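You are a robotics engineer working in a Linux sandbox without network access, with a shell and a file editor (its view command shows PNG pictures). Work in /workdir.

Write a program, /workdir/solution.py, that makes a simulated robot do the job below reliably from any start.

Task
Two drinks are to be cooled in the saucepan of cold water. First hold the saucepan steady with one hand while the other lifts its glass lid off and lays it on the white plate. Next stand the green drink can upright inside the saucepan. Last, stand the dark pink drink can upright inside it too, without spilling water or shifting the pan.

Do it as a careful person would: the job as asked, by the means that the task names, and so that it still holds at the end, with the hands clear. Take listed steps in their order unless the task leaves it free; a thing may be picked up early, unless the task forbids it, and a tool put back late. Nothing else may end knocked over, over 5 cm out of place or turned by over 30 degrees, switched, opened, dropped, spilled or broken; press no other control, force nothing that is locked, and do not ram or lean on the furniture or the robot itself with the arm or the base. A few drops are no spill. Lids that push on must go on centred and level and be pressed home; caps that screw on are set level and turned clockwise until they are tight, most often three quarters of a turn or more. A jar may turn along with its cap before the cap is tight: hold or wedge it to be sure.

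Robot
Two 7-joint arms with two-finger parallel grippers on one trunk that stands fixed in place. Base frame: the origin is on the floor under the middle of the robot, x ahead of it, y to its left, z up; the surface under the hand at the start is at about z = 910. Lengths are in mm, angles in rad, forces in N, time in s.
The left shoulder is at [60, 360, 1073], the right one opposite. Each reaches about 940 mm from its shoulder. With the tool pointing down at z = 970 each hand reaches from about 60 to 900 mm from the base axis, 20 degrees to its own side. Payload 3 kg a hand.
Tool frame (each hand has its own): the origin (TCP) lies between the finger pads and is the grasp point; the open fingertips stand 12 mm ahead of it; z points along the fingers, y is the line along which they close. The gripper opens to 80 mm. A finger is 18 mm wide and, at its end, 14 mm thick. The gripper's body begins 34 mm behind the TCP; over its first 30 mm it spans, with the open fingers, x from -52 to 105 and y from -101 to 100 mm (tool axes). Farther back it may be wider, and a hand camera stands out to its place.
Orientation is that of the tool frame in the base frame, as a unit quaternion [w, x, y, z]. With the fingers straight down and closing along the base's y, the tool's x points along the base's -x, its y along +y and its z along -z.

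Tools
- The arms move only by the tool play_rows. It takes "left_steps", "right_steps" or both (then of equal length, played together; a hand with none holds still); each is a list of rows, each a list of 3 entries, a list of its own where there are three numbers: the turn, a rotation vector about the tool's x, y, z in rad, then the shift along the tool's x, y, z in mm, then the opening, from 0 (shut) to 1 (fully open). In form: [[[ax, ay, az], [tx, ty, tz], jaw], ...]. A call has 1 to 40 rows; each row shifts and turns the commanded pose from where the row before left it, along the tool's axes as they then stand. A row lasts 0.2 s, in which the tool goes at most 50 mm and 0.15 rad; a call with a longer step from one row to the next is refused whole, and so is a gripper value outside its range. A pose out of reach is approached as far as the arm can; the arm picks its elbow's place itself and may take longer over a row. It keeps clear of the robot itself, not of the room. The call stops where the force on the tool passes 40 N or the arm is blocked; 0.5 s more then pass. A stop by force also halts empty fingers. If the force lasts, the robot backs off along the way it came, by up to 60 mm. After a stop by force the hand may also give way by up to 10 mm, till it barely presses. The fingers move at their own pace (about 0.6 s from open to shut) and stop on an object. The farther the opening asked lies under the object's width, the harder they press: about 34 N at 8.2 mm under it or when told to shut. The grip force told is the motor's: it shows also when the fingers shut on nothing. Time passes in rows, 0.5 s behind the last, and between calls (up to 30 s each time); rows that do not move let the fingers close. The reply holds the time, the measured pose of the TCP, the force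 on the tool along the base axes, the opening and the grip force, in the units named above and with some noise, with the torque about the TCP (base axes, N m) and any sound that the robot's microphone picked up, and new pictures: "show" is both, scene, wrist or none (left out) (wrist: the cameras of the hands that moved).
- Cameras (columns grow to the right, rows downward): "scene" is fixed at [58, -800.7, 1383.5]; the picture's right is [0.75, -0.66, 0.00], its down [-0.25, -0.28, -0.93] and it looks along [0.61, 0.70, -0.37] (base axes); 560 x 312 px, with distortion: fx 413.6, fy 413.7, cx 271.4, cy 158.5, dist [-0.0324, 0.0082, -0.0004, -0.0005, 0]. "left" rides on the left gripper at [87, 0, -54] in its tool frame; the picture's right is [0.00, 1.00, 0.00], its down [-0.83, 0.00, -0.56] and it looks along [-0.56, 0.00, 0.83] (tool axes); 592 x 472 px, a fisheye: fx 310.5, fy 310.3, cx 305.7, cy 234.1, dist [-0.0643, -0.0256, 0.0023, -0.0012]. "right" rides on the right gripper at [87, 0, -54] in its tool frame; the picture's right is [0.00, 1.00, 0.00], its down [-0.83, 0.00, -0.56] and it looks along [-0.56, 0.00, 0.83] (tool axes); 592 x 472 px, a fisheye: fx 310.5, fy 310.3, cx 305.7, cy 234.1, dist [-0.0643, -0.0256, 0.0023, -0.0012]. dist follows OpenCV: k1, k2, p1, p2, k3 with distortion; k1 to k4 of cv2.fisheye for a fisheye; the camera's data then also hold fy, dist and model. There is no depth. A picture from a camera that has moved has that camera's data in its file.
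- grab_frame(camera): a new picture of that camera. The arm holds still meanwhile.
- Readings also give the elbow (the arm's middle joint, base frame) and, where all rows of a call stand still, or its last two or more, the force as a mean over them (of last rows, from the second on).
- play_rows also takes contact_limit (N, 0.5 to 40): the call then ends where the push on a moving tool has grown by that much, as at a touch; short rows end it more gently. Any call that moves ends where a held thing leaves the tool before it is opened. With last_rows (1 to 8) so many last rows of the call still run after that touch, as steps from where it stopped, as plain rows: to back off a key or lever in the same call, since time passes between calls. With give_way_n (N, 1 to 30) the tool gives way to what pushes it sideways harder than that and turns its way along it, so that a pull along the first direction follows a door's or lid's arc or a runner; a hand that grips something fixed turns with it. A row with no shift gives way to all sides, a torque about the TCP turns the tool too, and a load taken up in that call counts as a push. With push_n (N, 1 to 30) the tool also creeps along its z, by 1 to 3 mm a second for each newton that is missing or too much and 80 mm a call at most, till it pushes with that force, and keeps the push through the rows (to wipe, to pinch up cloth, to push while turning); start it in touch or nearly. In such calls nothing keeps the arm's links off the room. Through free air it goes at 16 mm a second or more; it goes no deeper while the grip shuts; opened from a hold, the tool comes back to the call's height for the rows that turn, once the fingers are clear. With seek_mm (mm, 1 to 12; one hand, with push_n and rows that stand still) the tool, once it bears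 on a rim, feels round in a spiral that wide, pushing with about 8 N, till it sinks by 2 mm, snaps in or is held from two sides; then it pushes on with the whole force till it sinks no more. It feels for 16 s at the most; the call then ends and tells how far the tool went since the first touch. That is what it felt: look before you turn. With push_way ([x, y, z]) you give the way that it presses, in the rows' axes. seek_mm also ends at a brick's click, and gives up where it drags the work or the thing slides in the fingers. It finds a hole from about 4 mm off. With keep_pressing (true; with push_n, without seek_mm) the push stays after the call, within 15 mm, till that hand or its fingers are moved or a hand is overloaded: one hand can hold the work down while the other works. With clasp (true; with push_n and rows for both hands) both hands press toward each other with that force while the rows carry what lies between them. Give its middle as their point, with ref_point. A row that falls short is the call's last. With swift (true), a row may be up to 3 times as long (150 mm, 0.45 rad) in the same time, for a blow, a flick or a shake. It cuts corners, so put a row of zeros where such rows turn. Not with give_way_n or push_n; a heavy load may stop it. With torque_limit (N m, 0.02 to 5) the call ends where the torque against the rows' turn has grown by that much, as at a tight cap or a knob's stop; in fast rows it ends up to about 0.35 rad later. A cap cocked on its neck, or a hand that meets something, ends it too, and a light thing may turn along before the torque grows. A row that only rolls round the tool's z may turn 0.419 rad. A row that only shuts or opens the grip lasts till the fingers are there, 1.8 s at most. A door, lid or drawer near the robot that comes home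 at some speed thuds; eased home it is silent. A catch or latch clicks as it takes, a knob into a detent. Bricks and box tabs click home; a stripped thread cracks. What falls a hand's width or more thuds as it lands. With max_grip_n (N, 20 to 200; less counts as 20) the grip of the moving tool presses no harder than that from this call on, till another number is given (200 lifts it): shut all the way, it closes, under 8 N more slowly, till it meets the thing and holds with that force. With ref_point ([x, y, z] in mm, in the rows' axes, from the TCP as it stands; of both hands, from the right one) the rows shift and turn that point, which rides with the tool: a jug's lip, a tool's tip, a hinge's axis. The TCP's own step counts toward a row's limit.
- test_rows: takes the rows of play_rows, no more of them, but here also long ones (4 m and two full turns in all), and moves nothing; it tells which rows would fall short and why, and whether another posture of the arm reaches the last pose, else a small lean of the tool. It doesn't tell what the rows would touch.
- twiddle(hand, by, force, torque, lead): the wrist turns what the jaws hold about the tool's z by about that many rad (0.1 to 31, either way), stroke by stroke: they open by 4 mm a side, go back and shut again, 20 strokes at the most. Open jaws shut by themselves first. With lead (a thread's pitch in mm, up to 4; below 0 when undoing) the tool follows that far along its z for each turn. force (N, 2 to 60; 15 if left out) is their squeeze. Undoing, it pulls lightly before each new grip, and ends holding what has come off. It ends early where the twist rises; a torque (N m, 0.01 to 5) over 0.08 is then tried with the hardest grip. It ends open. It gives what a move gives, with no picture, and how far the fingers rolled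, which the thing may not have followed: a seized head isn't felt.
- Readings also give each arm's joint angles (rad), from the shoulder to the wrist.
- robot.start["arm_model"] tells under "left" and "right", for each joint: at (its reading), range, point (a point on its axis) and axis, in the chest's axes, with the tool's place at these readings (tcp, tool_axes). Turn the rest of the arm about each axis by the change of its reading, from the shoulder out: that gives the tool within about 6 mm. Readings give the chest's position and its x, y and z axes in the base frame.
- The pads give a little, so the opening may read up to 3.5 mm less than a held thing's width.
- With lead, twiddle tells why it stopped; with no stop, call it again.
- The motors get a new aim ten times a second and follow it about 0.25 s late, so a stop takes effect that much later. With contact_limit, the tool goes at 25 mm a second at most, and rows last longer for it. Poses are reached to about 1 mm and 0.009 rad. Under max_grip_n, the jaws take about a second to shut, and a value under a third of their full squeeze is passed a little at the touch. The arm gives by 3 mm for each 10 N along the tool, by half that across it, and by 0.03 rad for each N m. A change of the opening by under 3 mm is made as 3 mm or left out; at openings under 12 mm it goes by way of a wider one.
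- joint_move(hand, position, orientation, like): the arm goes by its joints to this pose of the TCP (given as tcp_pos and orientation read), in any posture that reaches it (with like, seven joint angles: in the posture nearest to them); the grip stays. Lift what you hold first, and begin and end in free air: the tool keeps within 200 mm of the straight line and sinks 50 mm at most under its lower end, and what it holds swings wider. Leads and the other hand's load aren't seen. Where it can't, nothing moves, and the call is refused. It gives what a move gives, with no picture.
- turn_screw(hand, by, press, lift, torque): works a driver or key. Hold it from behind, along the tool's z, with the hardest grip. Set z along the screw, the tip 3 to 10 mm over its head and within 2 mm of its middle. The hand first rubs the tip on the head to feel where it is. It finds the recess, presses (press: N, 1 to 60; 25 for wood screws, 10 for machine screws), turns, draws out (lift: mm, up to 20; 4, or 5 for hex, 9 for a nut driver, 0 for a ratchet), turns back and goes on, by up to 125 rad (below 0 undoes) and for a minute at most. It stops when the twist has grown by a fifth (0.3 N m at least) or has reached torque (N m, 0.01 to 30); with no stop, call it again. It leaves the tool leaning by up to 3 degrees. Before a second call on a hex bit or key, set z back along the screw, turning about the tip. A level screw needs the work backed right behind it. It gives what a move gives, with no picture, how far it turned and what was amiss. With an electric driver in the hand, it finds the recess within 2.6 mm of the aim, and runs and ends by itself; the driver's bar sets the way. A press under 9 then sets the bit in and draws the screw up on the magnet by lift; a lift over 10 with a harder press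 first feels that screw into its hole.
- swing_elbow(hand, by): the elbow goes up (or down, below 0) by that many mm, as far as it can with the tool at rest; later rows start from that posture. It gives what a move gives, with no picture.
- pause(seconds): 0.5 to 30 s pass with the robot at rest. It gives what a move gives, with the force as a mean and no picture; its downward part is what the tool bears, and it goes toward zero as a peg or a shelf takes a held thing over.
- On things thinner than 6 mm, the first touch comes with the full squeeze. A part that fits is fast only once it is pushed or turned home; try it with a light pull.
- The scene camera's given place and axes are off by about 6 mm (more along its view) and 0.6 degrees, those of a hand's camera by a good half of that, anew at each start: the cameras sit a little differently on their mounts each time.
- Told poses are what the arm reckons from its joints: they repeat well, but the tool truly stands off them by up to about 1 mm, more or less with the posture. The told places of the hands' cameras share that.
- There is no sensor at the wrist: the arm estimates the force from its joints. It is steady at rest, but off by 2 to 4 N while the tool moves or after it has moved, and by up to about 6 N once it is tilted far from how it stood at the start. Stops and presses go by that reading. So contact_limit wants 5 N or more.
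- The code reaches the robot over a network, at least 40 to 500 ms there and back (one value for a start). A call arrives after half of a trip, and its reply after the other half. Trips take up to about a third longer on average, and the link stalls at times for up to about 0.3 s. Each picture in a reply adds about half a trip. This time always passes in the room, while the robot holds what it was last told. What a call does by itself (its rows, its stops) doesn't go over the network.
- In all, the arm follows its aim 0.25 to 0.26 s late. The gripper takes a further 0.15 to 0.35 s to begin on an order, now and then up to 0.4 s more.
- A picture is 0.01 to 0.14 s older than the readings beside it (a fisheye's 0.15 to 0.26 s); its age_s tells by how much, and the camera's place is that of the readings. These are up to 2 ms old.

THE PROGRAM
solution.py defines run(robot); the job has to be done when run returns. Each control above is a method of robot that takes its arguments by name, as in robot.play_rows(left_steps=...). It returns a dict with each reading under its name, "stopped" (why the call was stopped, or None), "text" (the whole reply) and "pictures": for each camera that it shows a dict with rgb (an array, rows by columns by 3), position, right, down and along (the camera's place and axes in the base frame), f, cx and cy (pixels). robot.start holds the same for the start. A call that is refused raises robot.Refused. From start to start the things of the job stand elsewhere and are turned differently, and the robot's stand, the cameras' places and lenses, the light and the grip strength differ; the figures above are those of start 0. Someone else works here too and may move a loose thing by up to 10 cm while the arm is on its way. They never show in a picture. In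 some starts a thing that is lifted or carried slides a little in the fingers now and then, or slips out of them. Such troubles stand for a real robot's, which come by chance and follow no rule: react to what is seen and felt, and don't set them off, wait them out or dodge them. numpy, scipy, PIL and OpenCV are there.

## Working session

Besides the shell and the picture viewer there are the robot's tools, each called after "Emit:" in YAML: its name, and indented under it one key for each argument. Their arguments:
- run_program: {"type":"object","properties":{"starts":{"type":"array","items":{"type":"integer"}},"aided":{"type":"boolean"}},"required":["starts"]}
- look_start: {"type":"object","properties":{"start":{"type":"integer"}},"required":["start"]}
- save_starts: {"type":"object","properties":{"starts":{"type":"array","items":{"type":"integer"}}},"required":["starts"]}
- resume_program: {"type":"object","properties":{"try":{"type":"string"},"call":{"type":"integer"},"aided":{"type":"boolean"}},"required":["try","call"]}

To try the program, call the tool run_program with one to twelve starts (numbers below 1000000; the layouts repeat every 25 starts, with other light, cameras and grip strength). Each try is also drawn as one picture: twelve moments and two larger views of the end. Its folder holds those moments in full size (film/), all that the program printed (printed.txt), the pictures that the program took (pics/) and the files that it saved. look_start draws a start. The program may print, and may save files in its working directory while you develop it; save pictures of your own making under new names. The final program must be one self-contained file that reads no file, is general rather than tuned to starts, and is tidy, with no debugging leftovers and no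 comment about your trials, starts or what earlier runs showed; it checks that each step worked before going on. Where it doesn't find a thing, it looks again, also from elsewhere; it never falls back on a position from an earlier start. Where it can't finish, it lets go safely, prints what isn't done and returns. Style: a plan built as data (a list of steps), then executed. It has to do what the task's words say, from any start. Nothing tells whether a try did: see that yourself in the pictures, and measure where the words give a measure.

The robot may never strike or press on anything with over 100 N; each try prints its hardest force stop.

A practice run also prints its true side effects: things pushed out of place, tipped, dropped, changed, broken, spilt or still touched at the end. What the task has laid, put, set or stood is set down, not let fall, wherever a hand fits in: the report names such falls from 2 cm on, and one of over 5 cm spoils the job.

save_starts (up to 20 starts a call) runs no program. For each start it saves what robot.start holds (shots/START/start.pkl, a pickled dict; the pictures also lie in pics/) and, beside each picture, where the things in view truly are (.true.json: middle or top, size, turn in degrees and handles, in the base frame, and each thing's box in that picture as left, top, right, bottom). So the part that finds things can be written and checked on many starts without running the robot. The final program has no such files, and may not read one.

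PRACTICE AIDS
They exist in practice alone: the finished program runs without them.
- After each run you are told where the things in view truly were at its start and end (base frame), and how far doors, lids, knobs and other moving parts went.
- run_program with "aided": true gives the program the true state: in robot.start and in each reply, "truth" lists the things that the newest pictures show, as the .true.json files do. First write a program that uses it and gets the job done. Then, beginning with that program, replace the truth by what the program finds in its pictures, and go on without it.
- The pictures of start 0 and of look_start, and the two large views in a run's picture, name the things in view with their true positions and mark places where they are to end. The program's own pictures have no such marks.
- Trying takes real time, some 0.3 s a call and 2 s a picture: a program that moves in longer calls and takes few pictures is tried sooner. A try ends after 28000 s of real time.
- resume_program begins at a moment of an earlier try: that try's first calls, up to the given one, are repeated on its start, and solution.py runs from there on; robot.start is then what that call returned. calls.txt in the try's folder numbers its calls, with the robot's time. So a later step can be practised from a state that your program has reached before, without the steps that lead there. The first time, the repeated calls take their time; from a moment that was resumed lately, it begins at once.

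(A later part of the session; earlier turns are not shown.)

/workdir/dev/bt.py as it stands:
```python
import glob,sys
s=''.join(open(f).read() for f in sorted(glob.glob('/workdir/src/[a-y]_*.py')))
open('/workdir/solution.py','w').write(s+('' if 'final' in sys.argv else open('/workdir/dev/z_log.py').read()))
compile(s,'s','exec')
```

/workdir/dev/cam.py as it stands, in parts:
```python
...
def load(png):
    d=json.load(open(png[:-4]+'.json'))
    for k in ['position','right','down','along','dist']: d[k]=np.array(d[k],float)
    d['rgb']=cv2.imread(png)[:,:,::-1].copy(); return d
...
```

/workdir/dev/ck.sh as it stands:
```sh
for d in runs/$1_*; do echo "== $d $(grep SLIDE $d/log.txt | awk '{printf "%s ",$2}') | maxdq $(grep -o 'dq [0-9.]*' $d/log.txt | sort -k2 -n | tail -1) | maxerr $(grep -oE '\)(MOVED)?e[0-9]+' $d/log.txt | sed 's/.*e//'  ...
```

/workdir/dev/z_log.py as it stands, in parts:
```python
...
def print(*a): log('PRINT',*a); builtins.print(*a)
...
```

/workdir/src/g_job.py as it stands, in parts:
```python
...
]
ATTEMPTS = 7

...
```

View /workdir/runs/010_start14/film.png

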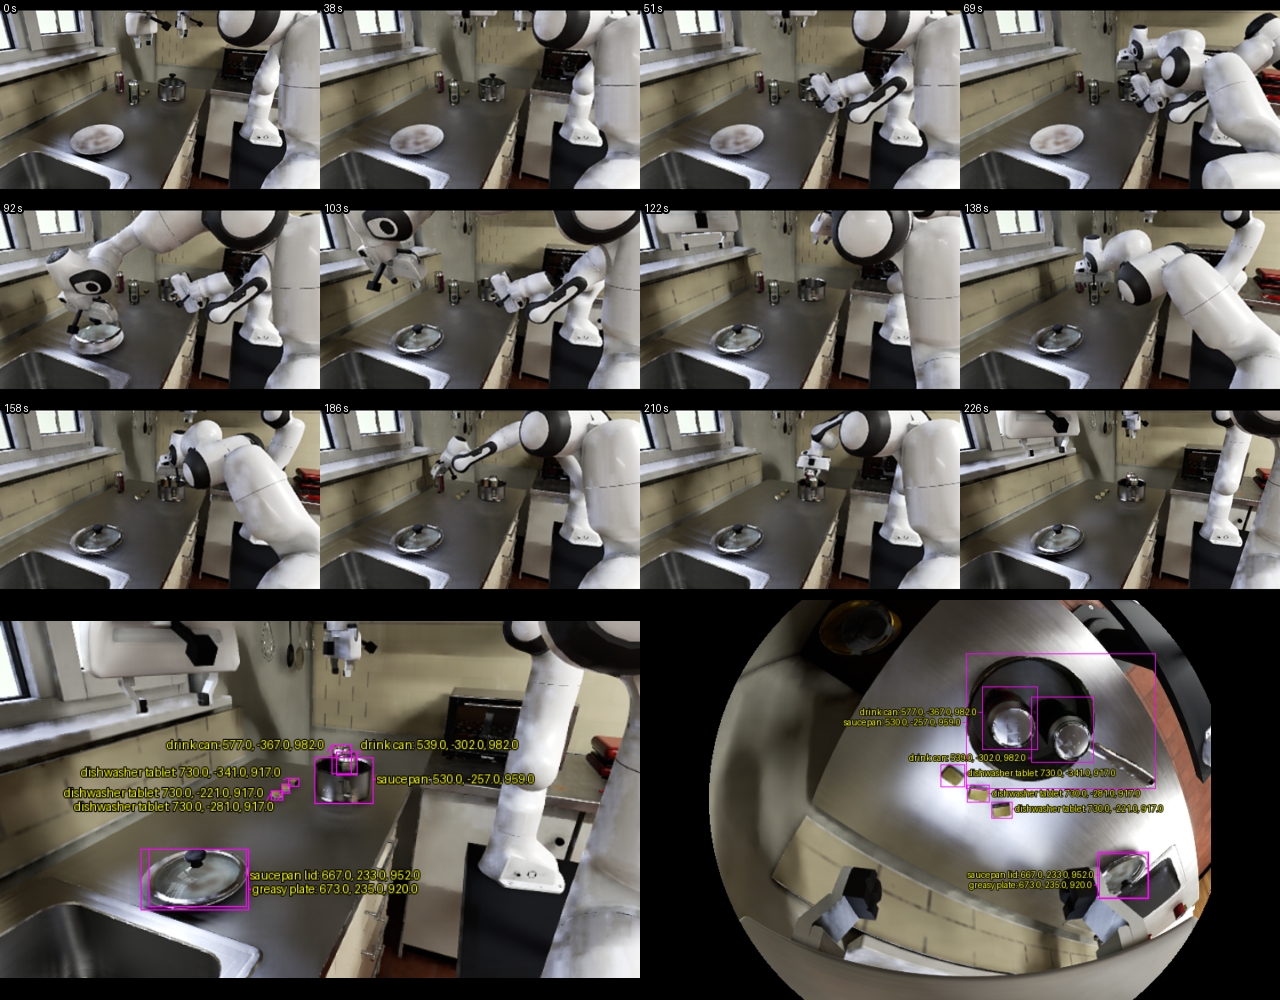

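```bash
cd /workdir && for d in runs/010_* runs/008_start{6,7,20}; do echo $d $(grep " grip " $d/log.txt | grep -v "w 80\|w 79" | sed 's/.* w //' | tr -s ' ' | tr '\n' '|'); done; ls runs | head -5; ls runs/004_start0 | head -30; grep -n "max_grip" dev/*.py; for d in runs/005_start{2,3,7,12,16}; do echo $d; grep -iE "left the|slip|leav|lost" $d/*.txt | cut -c1-260; done; sed -n 1,30p runs/004_start0/printed.txt | cut -c1-150
```

```text
runs/010_start12 20.4 19.3 |40.7 34.3 |57.4 34.3 |57.5 33.7 |
runs/010_start14 19.0 22.0 |40.3 22.2 |57.7 21.2 |57.4 22.1 |
runs/010_start15 24.6 20.6 |40.1 34.0 |57.7 34.2 |57.7 34.2 |
runs/010_start16 24.9 21.4 |40.5 21.2 |57.5 21.0 |57.8 21.4 |57.3 21.3 |
runs/010_start24 19.5 16.3 |40.3 27.9 |57.3 28.0 |57.3 27.8 |
runs/010_start31 25.2 16.8 |40.3 43.6 |57.4 43.5 |57.6 44.0 |
runs/010_start4 24.5 20.3 |40.6 20.6 |57.8 20.9 |57.9 21.3 |
runs/010_start8 24.4 21.0 |40.3 20.8 |57.7 20.8 |57.4 21.2 |
runs/008_start6 24.6 20.3 |40.4 33.2 |57.6 32.8 |57.6 33.1 |
runs/008_start7 24.4 21.0 |40.3 21.0 |57.7 21.0 |57.7 21.0 |
runs/008_start20 20.7 19.7 |40.8 23.5 |57.5 23.8 |57.8 24.1 |
002_start0
004_start0
005_start1
005_start12
005_start14
calls.txt
film
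film.png
look00.pkl
look01.pkl
look02.pkl
look03.pkl
look04.pkl
look05.pkl
look06.pkl
look07.pkl
look08.pkl
look09.pkl
look10.pkl
look11.pkl
look12.pkl
look13.pkl
look14.pkl
look15.pkl
look16.pkl
look17.pkl
look18.pkl
look19.pkl
look20.pkl
look21.pkl
look22.pkl
look23.pkl
look24.pkl
look25.pkl
look26.pkl
runs/005_start2
runs/005_start2/log.txt:  136.3 play_rows right [577.1, -89.0, 1188.9] F [-0.3, 1.8, 0.4] w 22.7 0.0 oF [-1.8, -0.1, -1.9]  stopped in row 14 (right hand): the held thing left the tool {'heard': 'thud'}
runs/005_start2/printed.txt:<run_path>.Trouble: the right hand did not get there: stopped in row 14 (right hand): the held thing left the tool; the commanded pose is now the measured one
runs/005_start3
runs/005_start3/log.txt:  99.5 play_rows left [691.5, 77.7, 1130.5] F [-0.8, -0.3, 0.5] w 5.5 0.0 oF [0.3, 0.2, -0.3]  stopped in row 4 (left hand): the held thing left the tool 
runs/005_start3/printed.txt:<run_path>.Trouble: the left hand did not get there: stopped in row 4 (left hand): the held thing left the tool; the commanded pose is now the measured one
runs/005_start7
runs/005_start7/log.txt:  90.7 play_rows left [759.4, 85.0, 1127.7] F [1.8, -1.4, -1.7] w 6.7 0.1 oF [-0.9, -1.1, -1.0]  stopped in row 4 (left hand): the held thing left the tool 
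runs/005_start7/printed.txt:<run_path>.Trouble: the left hand did not get there: stopped in row 4 (left hand): the held thing left the tool; the commanded pose is now the measured one
runs/005_start12
runs/005_start12/log.txt:  101.0 play_rows left [850.0, 265.8, 1131.2] F [-0.4, 0.3, -2.0] w 0.0 23.4 oF [-1.0, 0.4, -0.9]  stopped in row 4 (left hand): the held thing left the tool 
runs/005_start12/printed.txt:<run_path>.Trouble: the left hand did not get there: stopped in row 4 (left hand): the held thing left the tool; the commanded pose is now the measured one
runs/005_start16
LOOK 0 start ['scene', 'right', 'left']  cepan[ 560. -330.  910.]y-52t0 n lid[ 508. -265.  996.]y-52t0 plate[642. 200. 910.]y168t0 k can[840. 143. 910
  1.7 joint_move left [636.7, 204.1, 1287.1] F [0.8, -0.6, -0.7] w 80.1 0.0 oF [0.3, 0.1, 0.1] dq 0.03  
  3.0 joint_move right [514.8, -257.3, 1250.2] F [0.5, -0.4, -0.4] w 80.1 0.0 oF [0.9, -0.8, -0.2] dq 0.00  
LOOK 1 survey ['scene', 'right', 'left']  cepan[ 560. -330.  910.]y-52t0 n lid[ 508. -265.  996.]y-52t0 plate[642. 200. 910.]y168t0 k can[840. 143. 91
  9.9 joint_move left [376.9, -61.7, 1289.3] F [-1.0, 0.0, -1.9] w 80.1 0.1 oF [0.3, -0.1, -1.3] dq 0.04  
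  14.6 joint_move right [611.3, -440.4, 1164.5] F [0.1, 0.1, -0.3] w 80.1 0.1 oF [-1.8, -0.6, 0.1] dq 0.27  
LOOK 2 hover pan ['scene', 'right', 'left']  cepan[ 560. -330.  910.]y-52t0 n lid[ 508. -265.  996.]y-52t0 plate[642. 200. 910.]y168t0 k can[840. 143.
  18.0 play_rows right [614.0, -428.5, 1060.5] F [-0.6, -1.9, 0.1] w 80.1 0.1 oF [-2.0, -0.6, 0.2]   {"right joints allow a turn about the tool's z of
LOOK 3 near pan ['right']  cepan[ 560. -330.  910.]y-52t0 n lid[ 508. -265.  996.]y-52t0 plate[642. 200. 910.]y168t0 k can[840. 143. 910.]y81t0 k can[
  21.6 play_rows right [620.4, -406.3, 994.0] F [0.8, -0.5, -0.2] w 80.1 0.0 oF [-1.7, -0.6, 0.3]   {"right joints allow a turn about the tool's z of"
LOOK 4 at pan ['right']  cepan[ 560. -330.  910.]y-52t0 n lid[ 508. -265.  996.]y-52t0 plate[642. 200. 910.]y168t0 k can[840. 143. 910.]y81t0 k can[78
  26.6 play_rows right [620.4, -406.4, 994.1] F [0.9, -0.6, -0.3] w 23.9 20.6 oF [-1.8, -0.5, 0.4]   {'left_mean force': [-1.73, -0.54, 0.33], 'right_
  28.9 joint_move left [493.2, -234.8, 1165.1] F [-1.2, -1.4, 0.1] w 80.1 0.0 oF [0.5, 0.1, 0.2] dq 0.01  
LOOK 5 hover lid ['scene', 'right', 'left']  cepan[ 560. -330.  910.]y-52t0 n lid[ 508. -265.  996.]y-51t0 plate[642. 200. 910.]y168t0 k can[840. 143.
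  31.9 play_rows left [498.6, -245.5, 1112.7] F [-1.1, 1.0, -2.3] w 80.1 0.0 oF [1.1, -0.6, -0.2]   {"left joints allow a turn about the tool's z of":
LOOK 6 near lid ['left']  cepan[ 560. -330.  910.]y-52t0 n lid[ 508. -265.  996.]y-51t0 plate[642. 200. 910.]y168t0 k can[840. 143. 910.]y81t0 k can[7
  35.7 play_rows left [508.1, -265.7, 1046.6] F [-0.4, -2.0, -1.0] w 80.1 0.1 oF [0.5, -0.5, 0.4]   {"left joints allow a turn about the tool's z of":
LOOK 7 at lid ['left']  cepan[ 560. -330.  910.]y-52t0 n lid[ 508. -265.  996.]y-51t0 plate[642. 200. 910.]y168t0 k can[840. 143. 910.]y81t0 k can[787
  39.1 play_rows left [508.3, -265.7, 1046.3] F [-0.4, -1.8, -1.1] w 40.0 33.7 oF [0.5, -0.7, -0.2]   {'left_mean force': [-0.4, -1.94, -1.1], 'right_
  40.6 play_rows left [507.7, -265.2, 1067.1] F [-2.6, -0.5, -1.6] w 40.0 33.7 oF [0.6, -0.7, -0.2]   {"left joints allow a turn about the tool's z of
LOOK 8 raised lid ['scene', 'right', 'left']  cepan[ 560. -330.  910.]y-52t0 n lid[ 508. -264. 1017.]y-52t0 plate[642. 200. 910.]y168t0 k can[787. -81
  45.8 play_rows left [566.8, -16.8, 1080.7] F [-0.9, -0.6, -2.7] w 40.0 34.0 oF [0.4, -1.3, 0.0]   {"left joints allow a turn about the tool's z of":
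LOOK 9 via lid ['scene', 'right', 'left']  cepan[ 560. -330.  910.]y-52t0 n lid[ 566.  -17. 1030.]y-17t0 plate[642. 200. 910.]y168t0 k can[840. 143. 9
  50.6 play_rows left [641.4, 201.1, 1078.5] F [-2.3, -0.3, -3.7] w 40.0 33.9 oF [0.2, -1.3, -0.3]   {"left joints allow a turn about the tool's z of"
LOOK 10 above lid ['scene', 'right', 'left']  cepan[ 560. -330.  910.]y-52t0 n lid[ 641.  201. 1028.]y18t0 plate[642. 200. 910.]y168t0 k can[840. 143.
  57.5 play_rows left [642.3, 199.4, 987.7] F [-0.4, 0.0, -3.8] w 40.0 33.3 oF [0.3, -0.7, -0.2]   {"left joints allow a turn about the tool's z of": 
LOOK 11 low lid ['left']  cepan[ 560. -330.  910.]y-52t0 n lid[642. 200. 936.]y18t0 plate[642. 200. 910.]y168t0 k can[840. 143. 910.]y81t0 k can[787. 
  62.5 play_rows left [642.2, 199.4, 972.5] F [-1.8, 1.4, -5.4] w 40.0 33.1 oF [0.4, -0.8, -0.1]  stopped in row 14 (left hand): the force on the tool
  64.4 play_rows left [642.3, 199.5, 972.5] F [-1.7, 1.4, -2.7] w 58.0 0.0 oF [0.6, -0.8, -0.1]   {'left_mean force': [-1.74, 1.45, -3.08], 'right_mea
LOOK 12 put lid ['left']  cepan[ 560. -330.  910.]y-52t0 n lid[642. 200. 922.]y18t0 plate[642. 200. 910.]y168t0 k can[840. 143. 910.]y81t0 k can[787. 
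```

Emit:
run_program:
  starts: [25,26,3,30,9,10,11,38,17,18,19,21]
  aided: true

```text
start 25: the program ran to its end; ended at 181 s after 78 calls; force stops 0; side effects: none; picture: runs/011_start25/film.png
truly, at the start (base frame, mm): saucepan middle [560.0, -330.0, 959.0], turned -52.0 degrees; saucepan lid middle [508.0, -265.0, 1025.0], turned -52.0 degrees; greasy plate middle [642.0, 200.0, 920.0], turned 168.0 degrees; drink can middle [840.0, 143.0, 977.0], turned 81.0 degrees; saucepan top [508.0, -265.0, 915.0], turned -52.0 degrees; drink can middle [787.0, -81.0, 977.0], turned -69.0 degrees; dishwasher tablet middle [780.0, -290.0, 917.0], turned 90.0 degrees; dishwasher tablet middle [780.0, -230.0, 917.0], turned 115.0 degrees
truly, at the end (base frame, mm): saucepan middle [559.0, -331.0, 959.0], turned -52.0 degrees; saucepan lid middle [643.0, 200.0, 952.0], turned -2.0 degrees; greasy plate middle [642.0, 200.0, 920.0], turned 168.0 degrees; drink can middle [525.0, -297.0, 982.0], turned 40.0 degrees; saucepan top [508.0, -265.0, 915.0], turned -52.0 degrees; drink can middle [491.0, -232.0, 982.0], turned -95.0 degrees
truly, parts that move: top kitchen sink unit drawer slides from 0 (shut) to 475 (open) mm: 0 at the start, 0 to 0 on the way, 0 at the end; second kitchen sink unit drawer slides from 0 (shut) to 475 (open) mm: 0 at the start, 0 to 0 on the way, 0 at the end
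Done: the lid lies on the plate and both cans stand in the pan.

start 26: the program ran to its end; ended at 183 s after 77 calls; force stops 0; side effects: none; picture: runs/011_start26/film.png
truly, at the start (base frame, mm): saucepan middle [442.0, -141.0, 959.0], turned -94.0 degrees; saucepan lid middle [448.0, -58.0, 1025.0], turned -94.0 degrees; greasy plate middle [564.0, 270.0, 920.0], turned -8.0 degrees; drink can middle [786.0, 210.0, 977.0], turned -131.0 degrees; saucepan top [448.0, -58.0, 915.0], turned -94.0 degrees; drink can middle [855.0, 75.0, 977.0], turned 2.0 degrees; dishwasher tablet middle [730.0, -180.0, 917.0], turned 115.0 degrees; dishwasher tablet middle [730.0, -120.0, 917.0], turned 140.0 degrees; dishwasher tablet middle [730.0, -240.0, 917.0], turned 90.0 degrees; tap spout middle [842.0, 704.0, 1182.0], turned to 0.0 degrees (shut 0.0, open 60.0)
truly, at the end (base frame, mm): saucepan middle [441.0, -141.0, 959.0], turned -94.0 degrees; saucepan lid middle [564.0, 269.0, 952.0], turned -53.0 degrees; greasy plate middle [564.0, 270.0, 920.0], turned -8.0 degrees; drink can middle [466.0, -90.0, 982.0], turned -171.0 degrees; saucepan top [447.0, -58.0, 915.0], turned -94.0 degrees; drink can middle [429.0, -26.0, 982.0], turned -48.0 degrees
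truly, parts that move: tap spout turns from 0 (shut) to 60 (open) degrees: 0 at the start, 0 to 0 on the way, 0 at the end; top kitchen sink unit drawer slides from 0 (shut) to 475 (open) mm: 0 at the start, 0 to 0 on the way, 0 at the end; second kitchen sink unit drawer slides from 0 (shut) to 475 (open) mm: 0 at the start, 0 to 0 on the way, 0 at the end
Done: the lid lies on the plate and both cans stand in the pan.

start 3: the program ran to its end; ended at 194 s after 79 calls; force stops 0; side effects: none; picture: runs/011_start3/film.png
truly, at the start (base frame, mm): saucepan middle [356.0, -88.0, 959.0], turned -167.0 degrees; saucepan lid middle [437.0, -70.0, 1025.0], turned -167.0 degrees; greasy plate middle [492.0, 218.0, 920.0], turned 116.0 degrees; drink can middle [696.0, 76.0, 977.0], turned 93.0 degrees; saucepan top [437.0, -70.0, 915.0], turned -167.0 degrees; drink can middle [677.0, 193.0, 977.0], turned 59.0 degrees; dishwasher tablet middle [730.0, -241.0, 917.0], turned 90.0 degrees; dishwasher tablet middle [730.0, -181.0, 917.0], turned 115.0 degrees; dishwasher tablet middle [730.0, -121.0, 917.0], turned 140.0 degrees
truly, at the end (base frame, mm): saucepan middle [356.0, -89.0, 959.0], turned -167.0 degrees; saucepan lid middle [489.0, 218.0, 952.0], turned -161.0 degrees; greasy plate middle [492.0, 218.0, 920.0], turned 116.0 degrees; drink can middle [468.0, -88.0, 982.0], turned 97.0 degrees; saucepan top [437.0, -70.0, 915.0], turned -167.0 degrees; drink can middle [404.0, -47.0, 982.0], turned 48.0 degrees
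truly, parts that move: top kitchen sink unit drawer slides from 0 (shut) to 475 (open) mm: 0 at the start, 0 to 0 on the way, 0 at the end; second kitchen sink unit drawer slides from 0 (shut) to 475 (open) mm: 0 at the start, 0 to 0 on the way, 0 at the end
Done: the lid lies on the plate and both cans stand in the pan.

start 30: the program ran to its end; ended at 213 s after 84 calls; force stops 0; side effects: none; picture: runs/011_start30/film.png
truly, at the start (base frame, mm): saucepan middle [503.0, -316.0, 959.0], turned -180.0 degrees; saucepan lid middle [586.0, -315.0, 1025.0], turned -180.0 degrees; greasy plate middle [489.0, 122.0, 920.0], turned 101.0 degrees; drink can middle [737.0, 260.0, 977.0], turned 63.0 degrees; saucepan top [586.0, -315.0, 915.0], turned -180.0 degrees; drink can middle [892.0, -49.0, 977.0], turned 5.0 degrees; dishwasher tablet middle [730.0, -291.0, 917.0], turned 90.0 degrees; dishwasher tablet middle [730.0, -231.0, 917.0], turned 115.0 degrees; dishwasher tablet middle [730.0, -171.0, 917.0], turned 140.0 degrees
truly, at the end (base frame, mm): saucepan middle [502.0, -316.0, 959.0], turned -179.0 degrees; saucepan lid middle [489.0, 123.0, 952.0], turned -129.0 degrees; greasy plate middle [489.0, 123.0, 920.0], turned 101.0 degrees; drink can middle [567.0, -281.0, 982.0], turned -15.0 degrees; drink can middle [603.0, -349.0, 982.0], turned 67.0 degrees; dishwasher tablet middle [730.0, -291.0, 917.0], turned 90.0 degrees; dishwasher tablet middle [730.0, -231.0, 917.0], turned 115.0 degrees; dishwasher tablet middle [730.0, -171.0, 917.0], turned 140.0 degrees
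truly, parts that move: top kitchen sink unit drawer slides from 0 (shut) to 475 (open) mm: 0 at the start, 0 to 0 on the way, 0 at the end; second kitchen sink unit drawer slides from 0 (shut) to 475 (open) mm: 0 at the start, 0 to 0 on the way, 0 at the end; tap spout turns from 0 (shut) to 60 (open) degrees: 0 at the start, 0 to 0 on the way, 0 at the end; tap lever turns from 0 (shut) to 40 (open) degrees: -0 at the start, -0 to -0 on the way, -0 at the end
Done: the lid lies on the plate and both cans stand in the pan.

start 9: the program ran to its end; ended at 184 s after 77 calls; force stops 0; side effects: none; picture: runs/011_start9/film.png
truly, at the start (base frame, mm): saucepan middle [604.0, -268.0, 959.0], turned -107.0 degrees; saucepan lid middle [629.0, -189.0, 1025.0], turned -108.0 degrees; greasy plate middle [562.0, 263.0, 920.0], turned 142.0 degrees; drink can middle [902.0, 368.0, 977.0], turned -115.0 degrees; saucepan top [629.0, -189.0, 915.0], turned -107.0 degrees; drink can middle [864.0, 35.0, 977.0], turned 173.0 degrees; dishwasher tablet middle [780.0, -241.0, 917.0], turned 90.0 degrees; dishwasher tablet middle [780.0, -181.0, 917.0], turned 115.0 degrees; dishwasher tablet middle [780.0, -121.0, 917.0], turned 140.0 degrees
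truly, at the end (base frame, mm): saucepan middle [605.0, -269.0, 959.0], turned -107.0 degrees; saucepan lid middle [562.0, 262.0, 952.0], turned -105.0 degrees; greasy plate middle [562.0, 263.0, 920.0], turned 142.0 degrees; drink can middle [658.0, -207.0, 982.0], turned -139.0 degrees; saucepan top [629.0, -189.0, 915.0], turned -107.0 degrees; drink can middle [597.0, -168.0, 982.0], turned 178.0 degrees; dishwasher tablet middle [780.0, -241.0, 917.0], turned 90.0 degrees
truly, parts that move: top kitchen sink unit drawer slides from 0 (shut) to 475 (open) mm: 0 at the start, 0 to 0 on the way, 0 at the end; second kitchen sink unit drawer slides from 0 (shut) to 475 (open) mm: 0 at the start, 0 to 0 on the way, 0 at the end; tap spout turns from 0 (shut) to 60 (open) degrees: 0 at the start, 0 to 0 on the way, 0 at the end; tap lever turns from 0 (shut) to 40 (open) degrees: -0 at the start, -0 to -0 on the way, -0 at the end
Done: the lid lies on the plate and both cans stand in the pan.

start 10: the program ran to its end; ended at 215 s after 86 calls; force stops 0; side effects: none; picture: runs/011_start10/film.png
truly, at the start (base frame, mm): saucepan middle [356.0, -146.0, 959.0], turned 165.0 degrees; saucepan lid middle [436.0, -167.0, 1025.0], turned 165.0 degrees; greasy plate middle [491.0, 316.0, 920.0], turned 7.0 degrees; drink can middle [659.0, 106.0, 977.0], turned -87.0 degrees; saucepan top [436.0, -167.0, 915.0], turned 165.0 degrees; drink can middle [865.0, 74.0, 977.0], turned 41.0 degrees; dishwasher tablet middle [730.0, -240.0, 917.0], turned 90.0 degrees; dishwasher tablet middle [730.0, -180.0, 917.0], turned 115.0 degrees; dishwasher tablet middle [730.0, -120.0, 917.0], turned 140.0 degrees
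truly, at the end (base frame, mm): saucepan middle [355.0, -146.0, 959.0], turned 165.0 degrees; saucepan lid middle [490.0, 315.0, 952.0], turned -144.0 degrees; greasy plate middle [491.0, 316.0, 920.0], turned 7.0 degrees; drink can middle [416.0, -198.0, 982.0], turned -146.0 degrees; drink can middle [455.0, -137.0, 982.0], turned -53.0 degrees
truly, parts that move: top kitchen sink unit drawer slides from 0 (shut) to 475 (open) mm: 0 at the start, 0 to 0 on the way, 0 at the end; second kitchen sink unit drawer slides from 0 (shut) to 475 (open) mm: 0 at the start, 0 to 0 on the way, 0 at the end
Done: the lid lies on the plate and both cans stand in the pan.

start 11: the program ran to its end; ended at 209 s after 79 calls; force stops 0; side effects: none; picture: runs/011_start11/film.png
truly, at the start (base frame, mm): saucepan middle [449.0, -103.0, 959.0], turned -104.0 degrees; saucepan lid middle [468.0, -22.0, 1025.0], turned -104.0 degrees; greasy plate middle [620.0, 223.0, 920.0], turned -1.0 degrees; drink can middle [744.0, 36.0, 977.0], turned -59.0 degrees; saucepan top [468.0, -22.0, 915.0], turned -104.0 degrees; drink can middle [739.0, -126.0, 977.0], turned -89.0 degrees; dishwasher tablet middle [730.0, -220.0, 917.0], turned 140.0 degrees; dishwasher tablet middle [730.0, -280.0, 917.0], turned 115.0 degrees; dishwasher tablet middle [730.0, -340.0, 917.0], turned 90.0 degrees
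truly, at the end (base frame, mm): saucepan middle [449.0, -103.0, 959.0], turned -104.0 degrees; saucepan lid middle [621.0, 222.0, 952.0], turned -64.0 degrees; greasy plate middle [621.0, 223.0, 920.0], turned -1.0 degrees; drink can middle [469.0, 15.0, 982.0], turned -11.0 degrees; drink can middle [469.0, -61.0, 982.0], turned -31.0 degrees; tap spout middle [842.0, 604.0, 1182.0], turned to 0.0 degrees (shut 0.0, open 60.0)
truly, parts that move: top kitchen sink unit drawer slides from 0 (shut) to 475 (open) mm: 0 at the start, 0 to 0 on the way, 0 at the end; second kitchen sink unit drawer slides from 0 (shut) to 475 (open) mm: 0 at the start, 0 to 0 on the way, 0 at the end; tap lever turns from 0 (shut) to 40 (open) degrees: -0 at the start, -0 to -0 on the way, -0 at the end; tap spout turns from 0 (shut) to 60 (open) degrees: 0 at the start, 0 to 0 on the way, 0 at the end
Done: the lid lies on the plate and both cans stand in the pan.

start 38: the program ran to its end; ended at 321 s after 152 calls; force stops 0; side effects: none; picture: runs/011_start38/film.png
truly, at the start (base frame, mm): saucepan middle [591.0, -155.0, 959.0], turned 10.0 degrees; saucepan lid middle [509.0, -171.0, 1025.0], turned 11.0 degrees; greasy plate middle [631.0, 223.0, 920.0], turned 180.0 degrees; drink can middle [801.0, 339.0, 977.0], turned -126.0 degrees; saucepan top [509.0, -170.0, 915.0], turned 10.0 degrees; drink can middle [833.0, -16.0, 977.0], turned 3.0 degrees; dishwasher tablet middle [830.0, -231.0, 917.0], turned 115.0 degrees; dishwasher tablet middle [830.0, -291.0, 917.0], turned 90.0 degrees; dishwasher tablet middle [830.0, -171.0, 917.0], turned 140.0 degrees
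truly, at the end (base frame, mm): saucepan middle [591.0, -156.0, 959.0], turned 10.0 degrees; saucepan lid middle [630.0, 218.0, 952.0], turned 46.0 degrees; greasy plate middle [631.0, 223.0, 920.0], turned 180.0 degrees; drink can middle [528.0, -199.0, 982.0], turned 168.0 degrees; saucepan top [509.0, -170.0, 915.0], turned 10.0 degrees; drink can middle [492.0, -137.0, 982.0], turned -35.0 degrees
truly, parts that move: top kitchen sink unit drawer slides from 0 (shut) to 475 (open) mm: 0 at the start, 0 to 0 on the way, 0 at the end; second kitchen sink unit drawer slides from 0 (shut) to 475 (open) mm: 0 at the start, 0 to 0 on the way, 0 at the end; tap spout turns from 0 (shut) to 60 (open) degrees: 0 at the start, 0 to 0 on the way, 0 at the end; tap lever turns from 0 (shut) to 40 (open) degrees: -0 at the start, -0 to -0 on the way, -0 at the end
Trying to stand the pink can in the pan: the left hand was held up: stopped in row 5 (left hand): the held thing left the tool.
Trying to stand the pink can in the pan: the grip on the pink can is not sound.
Trying to stand the pink can in the pan: the pink can has slid in the fingers.
Trying to stand the pink can in the pan: the grip on the pink can is not sound.
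Done: the lid lies on the plate and both cans stand in the pan.

start 17: the program ran to its end; ended at 181 s after 79 calls; force stops 0; side effects: none; picture: runs/011_start17/film.png
truly, at the start (base frame, mm): saucepan middle [522.0, -347.0, 959.0], turned -119.0 degrees; saucepan lid middle [562.0, -274.0, 1025.0], turned -119.0 degrees; greasy plate middle [688.0, 203.0, 920.0], turned 131.0 degrees; drink can middle [923.0, 152.0, 977.0], turned 109.0 degrees; saucepan top [562.0, -274.0, 915.0], turned -119.0 degrees; drink can middle [794.0, 18.0, 977.0], turned 92.0 degrees; dishwasher tablet middle [780.0, -341.0, 917.0], turned 90.0 degrees; dishwasher tablet middle [780.0, -281.0, 917.0], turned 115.0 degrees; dishwasher tablet middle [780.0, -221.0, 917.0], turned 140.0 degrees
truly, at the end (base frame, mm): saucepan middle [522.0, -347.0, 959.0], turned -118.0 degrees; saucepan lid middle [690.0, 201.0, 952.0], turned -65.0 degrees; greasy plate middle [688.0, 203.0, 920.0], turned 131.0 degrees; drink can middle [544.0, -243.0, 982.0], turned 62.0 degrees; drink can middle [582.0, -307.0, 982.0], turned 113.0 degrees; dishwasher tablet middle [780.0, -281.0, 917.0], turned 115.0 degrees; dishwasher tablet middle [780.0, -221.0, 917.0], turned 140.0 degrees; dishwasher tablet middle [780.0, -341.0, 917.0], turned 90.0 degrees
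truly, parts that move: top kitchen sink unit drawer slides from 0 (shut) to 475 (open) mm: 0 at the start, 0 to 0 on the way, 0 at the end; second kitchen sink unit drawer slides from 0 (shut) to 475 (open) mm: 0 at the start, 0 to 0 on the way, 0 at the end; tap lever turns from 0 (shut) to 40 (open) degrees: -0 at the start, -0 to -0 on the way, -0 at the end; tap spout turns from 0 (shut) to 60 (open) degrees: 0 at the start, 0 to 0 on the way, 0 at the end
Done: the lid lies on the plate and both cans stand in the pan.

start 18: the program ran to its end; ended at 197 s after 81 calls; force stops 0; side effects: none; picture: runs/011_start18/film.png
truly, at the start (base frame, mm): saucepan middle [394.0, -192.0, 959.0], turned 164.0 degrees; saucepan lid middle [474.0, -215.0, 1025.0], turned 164.0 degrees; greasy plate middle [570.0, 169.0, 920.0], turned -143.0 degrees; drink can middle [770.0, 208.0, 977.0], turned -87.0 degrees; drink can middle [884.0, -73.0, 977.0], turned -140.0 degrees; dishwasher tablet middle [780.0, -230.0, 917.0], turned 115.0 degrees; dishwasher tablet middle [780.0, -290.0, 917.0], turned 90.0 degrees; dishwasher tablet middle [780.0, -170.0, 917.0], turned 140.0 degrees
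truly, at the end (base frame, mm): saucepan middle [394.0, -191.0, 959.0], turned 164.0 degrees; saucepan lid middle [571.0, 169.0, 952.0], turned -175.0 degrees; greasy plate middle [570.0, 169.0, 920.0], turned -143.0 degrees; drink can middle [506.0, -232.0, 982.0], turned -100.0 degrees; saucepan top [474.0, -215.0, 915.0], turned 164.0 degrees; drink can middle [440.0, -196.0, 982.0], turned -166.0 degrees
truly, parts that move: top kitchen sink unit drawer slides from 0 (shut) to 475 (open) mm: 0 at the start, 0 to 0 on the way, 0 at the end; second kitchen sink unit drawer slides from 0 (shut) to 475 (open) mm: 0 at the start, 0 to 0 on the way, 0 at the end; tap lever turns from 0 (shut) to 40 (open) degrees: -0 at the start, -0 to -0 on the way, -0 at the end
Done: the lid lies on the plate and both cans stand in the pan.

start 19: the program ran to its end; ended at 197 s after 80 calls; force stops 0; side effects: none; picture: runs/011_start19/film.png
truly, at the start (base frame, mm): saucepan middle [386.0, -132.0, 959.0], turned 148.0 degrees; saucepan lid middle [457.0, -176.0, 1025.0], turned 148.0 degrees; greasy plate middle [466.0, 260.0, 920.0], turned 102.0 degrees; drink can middle [778.0, 231.0, 977.0], turned -102.0 degrees; saucepan top [457.0, -176.0, 915.0], turned 148.0 degrees; drink can middle [779.0, -1.0, 977.0], turned -74.0 degrees; dishwasher tablet middle [630.0, -240.0, 917.0], turned 90.0 degrees; dishwasher tablet middle [630.0, -180.0, 917.0], turned 115.0 degrees; dishwasher tablet middle [630.0, -120.0, 917.0], turned 140.0 degrees
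truly, at the end (base frame, mm): saucepan middle [386.0, -131.0, 959.0], turned 148.0 degrees; saucepan lid middle [464.0, 259.0, 952.0], turned 162.0 degrees; greasy plate middle [466.0, 260.0, 920.0], turned 102.0 degrees; drink can middle [473.0, -207.0, 982.0], turned -144.0 degrees; drink can middle [439.0, -141.0, 982.0], turned -124.0 degrees
truly, parts that move: top kitchen sink unit drawer slides from 0 (shut) to 475 (open) mm: 0 at the start, 0 to 0 on the way, 0 at the end; second kitchen sink unit drawer slides from 0 (shut) to 475 (open) mm: 0 at the start, 0 to 0 on the way, 0 at the end; tap spout turns from 0 (shut) to 60 (open) degrees: 0 at the start, 0 to 0 on the way, 0 at the end; tap lever turns from 0 (shut) to 40 (open) degrees: -0 at the start, -0 to -0 on the way, -0 at the end
Done: the lid lies on the plate and both cans stand in the pan.

start 21: the program ran to its end; ended at 172 s after 78 calls; force stops 0; side effects: none; picture: runs/011_start21/film.png
truly, at the start (base frame, mm): saucepan middle [446.0, -235.0, 959.0], turned -103.0 degrees; saucepan lid middle [464.0, -154.0, 1025.0], turned -103.0 degrees; greasy plate middle [547.0, 273.0, 920.0], turned -168.0 degrees; drink can middle [641.0, 75.0, 977.0], turned -3.0 degrees; saucepan top [464.0, -154.0, 915.0], turned -103.0 degrees; drink can middle [884.0, 23.0, 977.0], turned -96.0 degrees; dishwasher tablet middle [730.0, -241.0, 917.0], turned 90.0 degrees; dishwasher tablet middle [730.0, -181.0, 917.0], turned 115.0 degrees; dishwasher tablet middle [730.0, -121.0, 917.0], turned 140.0 degrees
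truly, at the end (base frame, mm): saucepan middle [446.0, -235.0, 959.0], turned -102.0 degrees; saucepan lid middle [546.0, 272.0, 952.0], turned -62.0 degrees; greasy plate middle [547.0, 273.0, 920.0], turned -168.0 degrees; drink can middle [482.0, -186.0, 982.0], turned -34.0 degrees; saucepan top [464.0, -154.0, 915.0], turned -102.0 degrees; drink can middle [447.0, -123.0, 982.0], turned -128.0 degrees
truly, parts that move: top kitchen sink unit drawer slides from 0 (shut) to 475 (open) mm: 0 at the start, 0 to 0 on the way, 0 at the end
Done: the lid lies on the plate and both cans stand in the pan.
```

```bash
cd /workdir && sh dev/ck.sh 011
```

```text
== runs/011_start10 -0.5 0 0.0 0.0 0.0 -0.5  | maxdq dq 0.11 | maxerr 7
== runs/011_start11 0.0 0 0.0 -0.5 -0.5 -0.5  | maxdq dq 0.44 | maxerr 4
== runs/011_start17 0.0 0 0.0 0.5 0.5 -0.5  | maxdq dq 0.18 | maxerr 8
== runs/011_start18 0.0 -0.5 0.0 0.0 0.0 0.0  | maxdq dq 0.08 | maxerr 11
== runs/011_start19 0.0 -0.5 0.0 -0.5 0.5 2.5  | maxdq dq 0.21 | maxerr 7
== runs/011_start21 0.5 0 0.0 0.5 0.0 0.0  | maxdq dq 0.06 | maxerr 8
== runs/011_start25 0.0 0 0.0 0.0 0.5 0.0  | maxdq dq 0.21 | maxerr 5
== runs/011_start26 0.0 0.0 -0.5 0.0 0.5 1.0  | maxdq dq 0.10 | maxerr 8
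== runs/011_start3 0.5 1.0 0.0 0.0 -0.5 0.0  | maxdq dq 0.12 | maxerr 4
== runs/011_start30 0.0 0 0.5 1.0 0.0 1.0  | maxdq dq 0.47 | maxerr 6
SEEK ('pink can', False, None)
== runs/011_start38 0.0 0 -0.5 0.0 -0.5 27.5 21.5 29.5 0.5 0.5  | maxdq dq 0.18 | maxerr 5
  164.3 carry l [811.7, -5.0, 1113.7] F [-0.4, -0.1, -0.5] w 0.0 21.2  STOP stopped in row 5 (left hand): the held t  
== runs/011_start9 -0.5 0.5 0.0 0.0 0.0 0.0  | maxdq dq 0.04 | maxerr 5
```

```bash
cd /workdir && sed -n '/PLAN_CAN_MOVE.*pink/,$p' runs/011_start38/log.txt | grep -E "carry|lower|SLIDE|PLAN|PRINT|grip l|find" | cut -c1-165 | head -40; python3 - <<'EOF'
import pickle,glob
for f in sorted(glob.glob('runs/011_start38/look*.pkl'))[17:]:
    r=pickle.load(open(f,'rb'))
    for o in r['truth']:
        if o['name']=='drink can' and o['centre'][0]>650 and (o['tilt']>0 or r['left_width']<70): print(f[-6:-4],r['time_s'],r['left_tcp_pos'],r['left_width'],o['centre'],o['tilt'])
EOF
```

```text
PLAN_CAN_MOVE left pink can c1.5 lean27 sl0 cam-0.5
  159.0 grip l [832.3, -14.8, 1021.8] F [-0.2, 0.7, 0.1] w 57.4 29.6    
  161.8 carry l [831.9, -13.6, 1051.1] F [-0.2, 0.7, -4.2] w 57.4 29.1    
SLIDE_BETWEEN -0.5
  164.3 carry l [811.7, -5.0, 1113.7] F [-0.4, -0.1, -0.5] w 0.0 21.2  STOP stopped in row 5 (left hand): the held t  
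PRINT Trying to stand the pink can in the pan: the left hand was held up: stopped in row 5 (left hand): the held thing left the tool.
  167.4 grip l [811.7, -5.0, 1113.7] F [-0.3, 0.2, -0.4] w 79.6 0.0    
LOOK 22 find  LID(629,217)e4 PLA(632,221)e2 GRE(528,-200)e1 PIN(828,-13)e1 PAN(507,-170,9d)e2
PLAN_CAN_MOVE left pink can c1.3 lean24 sl0 cam-0.4
  187.3 grip l [825.8, -13.1, 1020.8] F [0.2, 0.2, 0.8] w 57.4 29.7    
  191.5 carry l [825.3, -12.8, 1049.5] F [0.3, -0.7, -1.4] w 52.6 27.3    
SLIDE_BETWEEN 27.5
  194.5 lower l [825.2, -13.2, 1049.1] F [0.2, -0.6, -1.5] w 52.6 28.0  STOP stopped in row 7 (left hand): the force   
PRINT Trying to stand the pink can in the pan: the grip on the pink can is not sound.
  198.3 grip l [825.8, -12.6, 1048.2] F [1.0, -0.5, -1.0] w 79.4 0.1    
LOOK 28 find  LID(629,217)e4 PLA(632,221)e2 GRE(527,-200)e2 PIN(826,-14)e0 PAN(507,-170,9d)e2
PLAN_CAN_MOVE left pink can c1.3 lean27 sl0 cam-0.5
  221.0 grip l [824.9, -13.2, 1022.0] F [0.6, 0.9, -0.9] w 58.1 29.2    
  224.2 carry l [825.5, -12.4, 1050.3] F [-0.8, 1.1, -4.1] w 56.8 28.7    
SLIDE_BETWEEN 21.5
  227.9 lower l [824.9, -12.5, 1042.9] F [-0.4, -0.1, -2.3] w 56.5 28.8  STOP stopped in row 11 (left hand): the force  
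PRINT Trying to stand the pink can in the pan: the pink can has slid in the fingers.
  231.7 grip l [825.1, -12.6, 1041.7] F [0.0, 0.2, -0.2] w 79.6 0.1    
LOOK 34 find  LID(629,217)e4 PLA(632,221)e2 GRE(527,-200)e2 PIN(825,-15)e0 PAN(508,-170,10d)e1
PLAN_CAN_MOVE left pink can c1.3 lean30 sl0 cam-0.5
  253.0 grip l [823.6, -14.2, 1022.5] F [-0.6, 0.9, -1.2] w 57.6 29.0    
  255.9 carry l [823.9, -13.6, 1051.4] F [-0.1, 0.9, 1.6] w 51.9 12.3    
SLIDE_BETWEEN 29.5
  259.3 lower l [823.6, -13.6, 1051.3] F [0.9, 0.2, 0.5] w 51.7 28.3  STOP stopped in row 6 (left hand): the force   
PRINT Trying to stand the pink can in the pan: the grip on the pink can is not sound.
  262.2 grip l [823.7, -13.5, 1051.3] F [0.5, 0.5, -0.6] w 79.6 0.1    
LOOK 40 find  LID(629,217)e4 PLA(632,221)e2 GRE(527,-200)e2 PIN(823,-14)e1 PAN(509,-168,10d)e2
PLAN_CAN_MOVE left pink can c1.4 lean25 sl0 cam-0.4
  285.4 grip l [822.8, -13.9, 1021.8] F [-1.0, -0.2, -0.5] w 57.6 29.0    
  288.3 carry l [823.0, -13.9, 1050.0] F [0.0, 0.4, -4.1] w 57.4 28.6    
SLIDE_BETWEEN 0.5
  291.6 carry l [778.1, 1.6, 1196.2] F [-0.1, 0.3, -4.7] w 57.2 28.2    
  295.0 carry l [493.1, -132.9, 1196.0] F [1.4, 0.8, -4.1] w 57.2 28.7    
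SLIDE_BETWEEN 0.5
  305.2 lower l [491.4, -135.3, 1041.6] F [0.3, 0.7, -3.8] w 57.2 27.6    
20 159.8 [832.3, -14.8, 1021.8] 57.4 [833.0, -16.0, 977.0] 0
21 162.6 [831.6, -14.0, 1050.5] 57.4 [832.0, -16.0, 1006.0] 1
26 188.1 [825.8, -13.1, 1020.8] 57.4 [827.0, -14.0, 977.0] 0
27 192.3 [825.5, -12.7, 1049.3] 52.6 [827.0, -14.0, 978.0] 1
32 221.8 [825.0, -13.2, 1022.1] 58.1 [826.0, -15.0, 978.0] 0
33 225.1 [825.5, -12.5, 1050.3] 56.8 [826.0, -14.0, 985.0] 1
38 253.8 [823.6, -14.2, 1022.5] 57.6 [825.0, -16.0, 977.0] 0
39 257.2 [823.6, -13.6, 1051.3] 51.7 [824.0, -15.0, 977.0] 0
44 286.4 [822.8, -13.9, 1021.8] 57.6 [824.0, -15.0, 977.0] 0
45 289.1 [822.9, -13.7, 1049.3] 57.2 [825.0, -15.0, 1004.0] 0
```

```bash
cd /workdir && sed -i 's/^ATTEMPTS = 7/ATTEMPTS = 12/' src/g_job.py && python3 dev/bt.py && df -h /workdir | tail -1 && du -sh runs
```

```text
/dev/vda        252G  4.4G   77G   6% /
2.9G	runs
```

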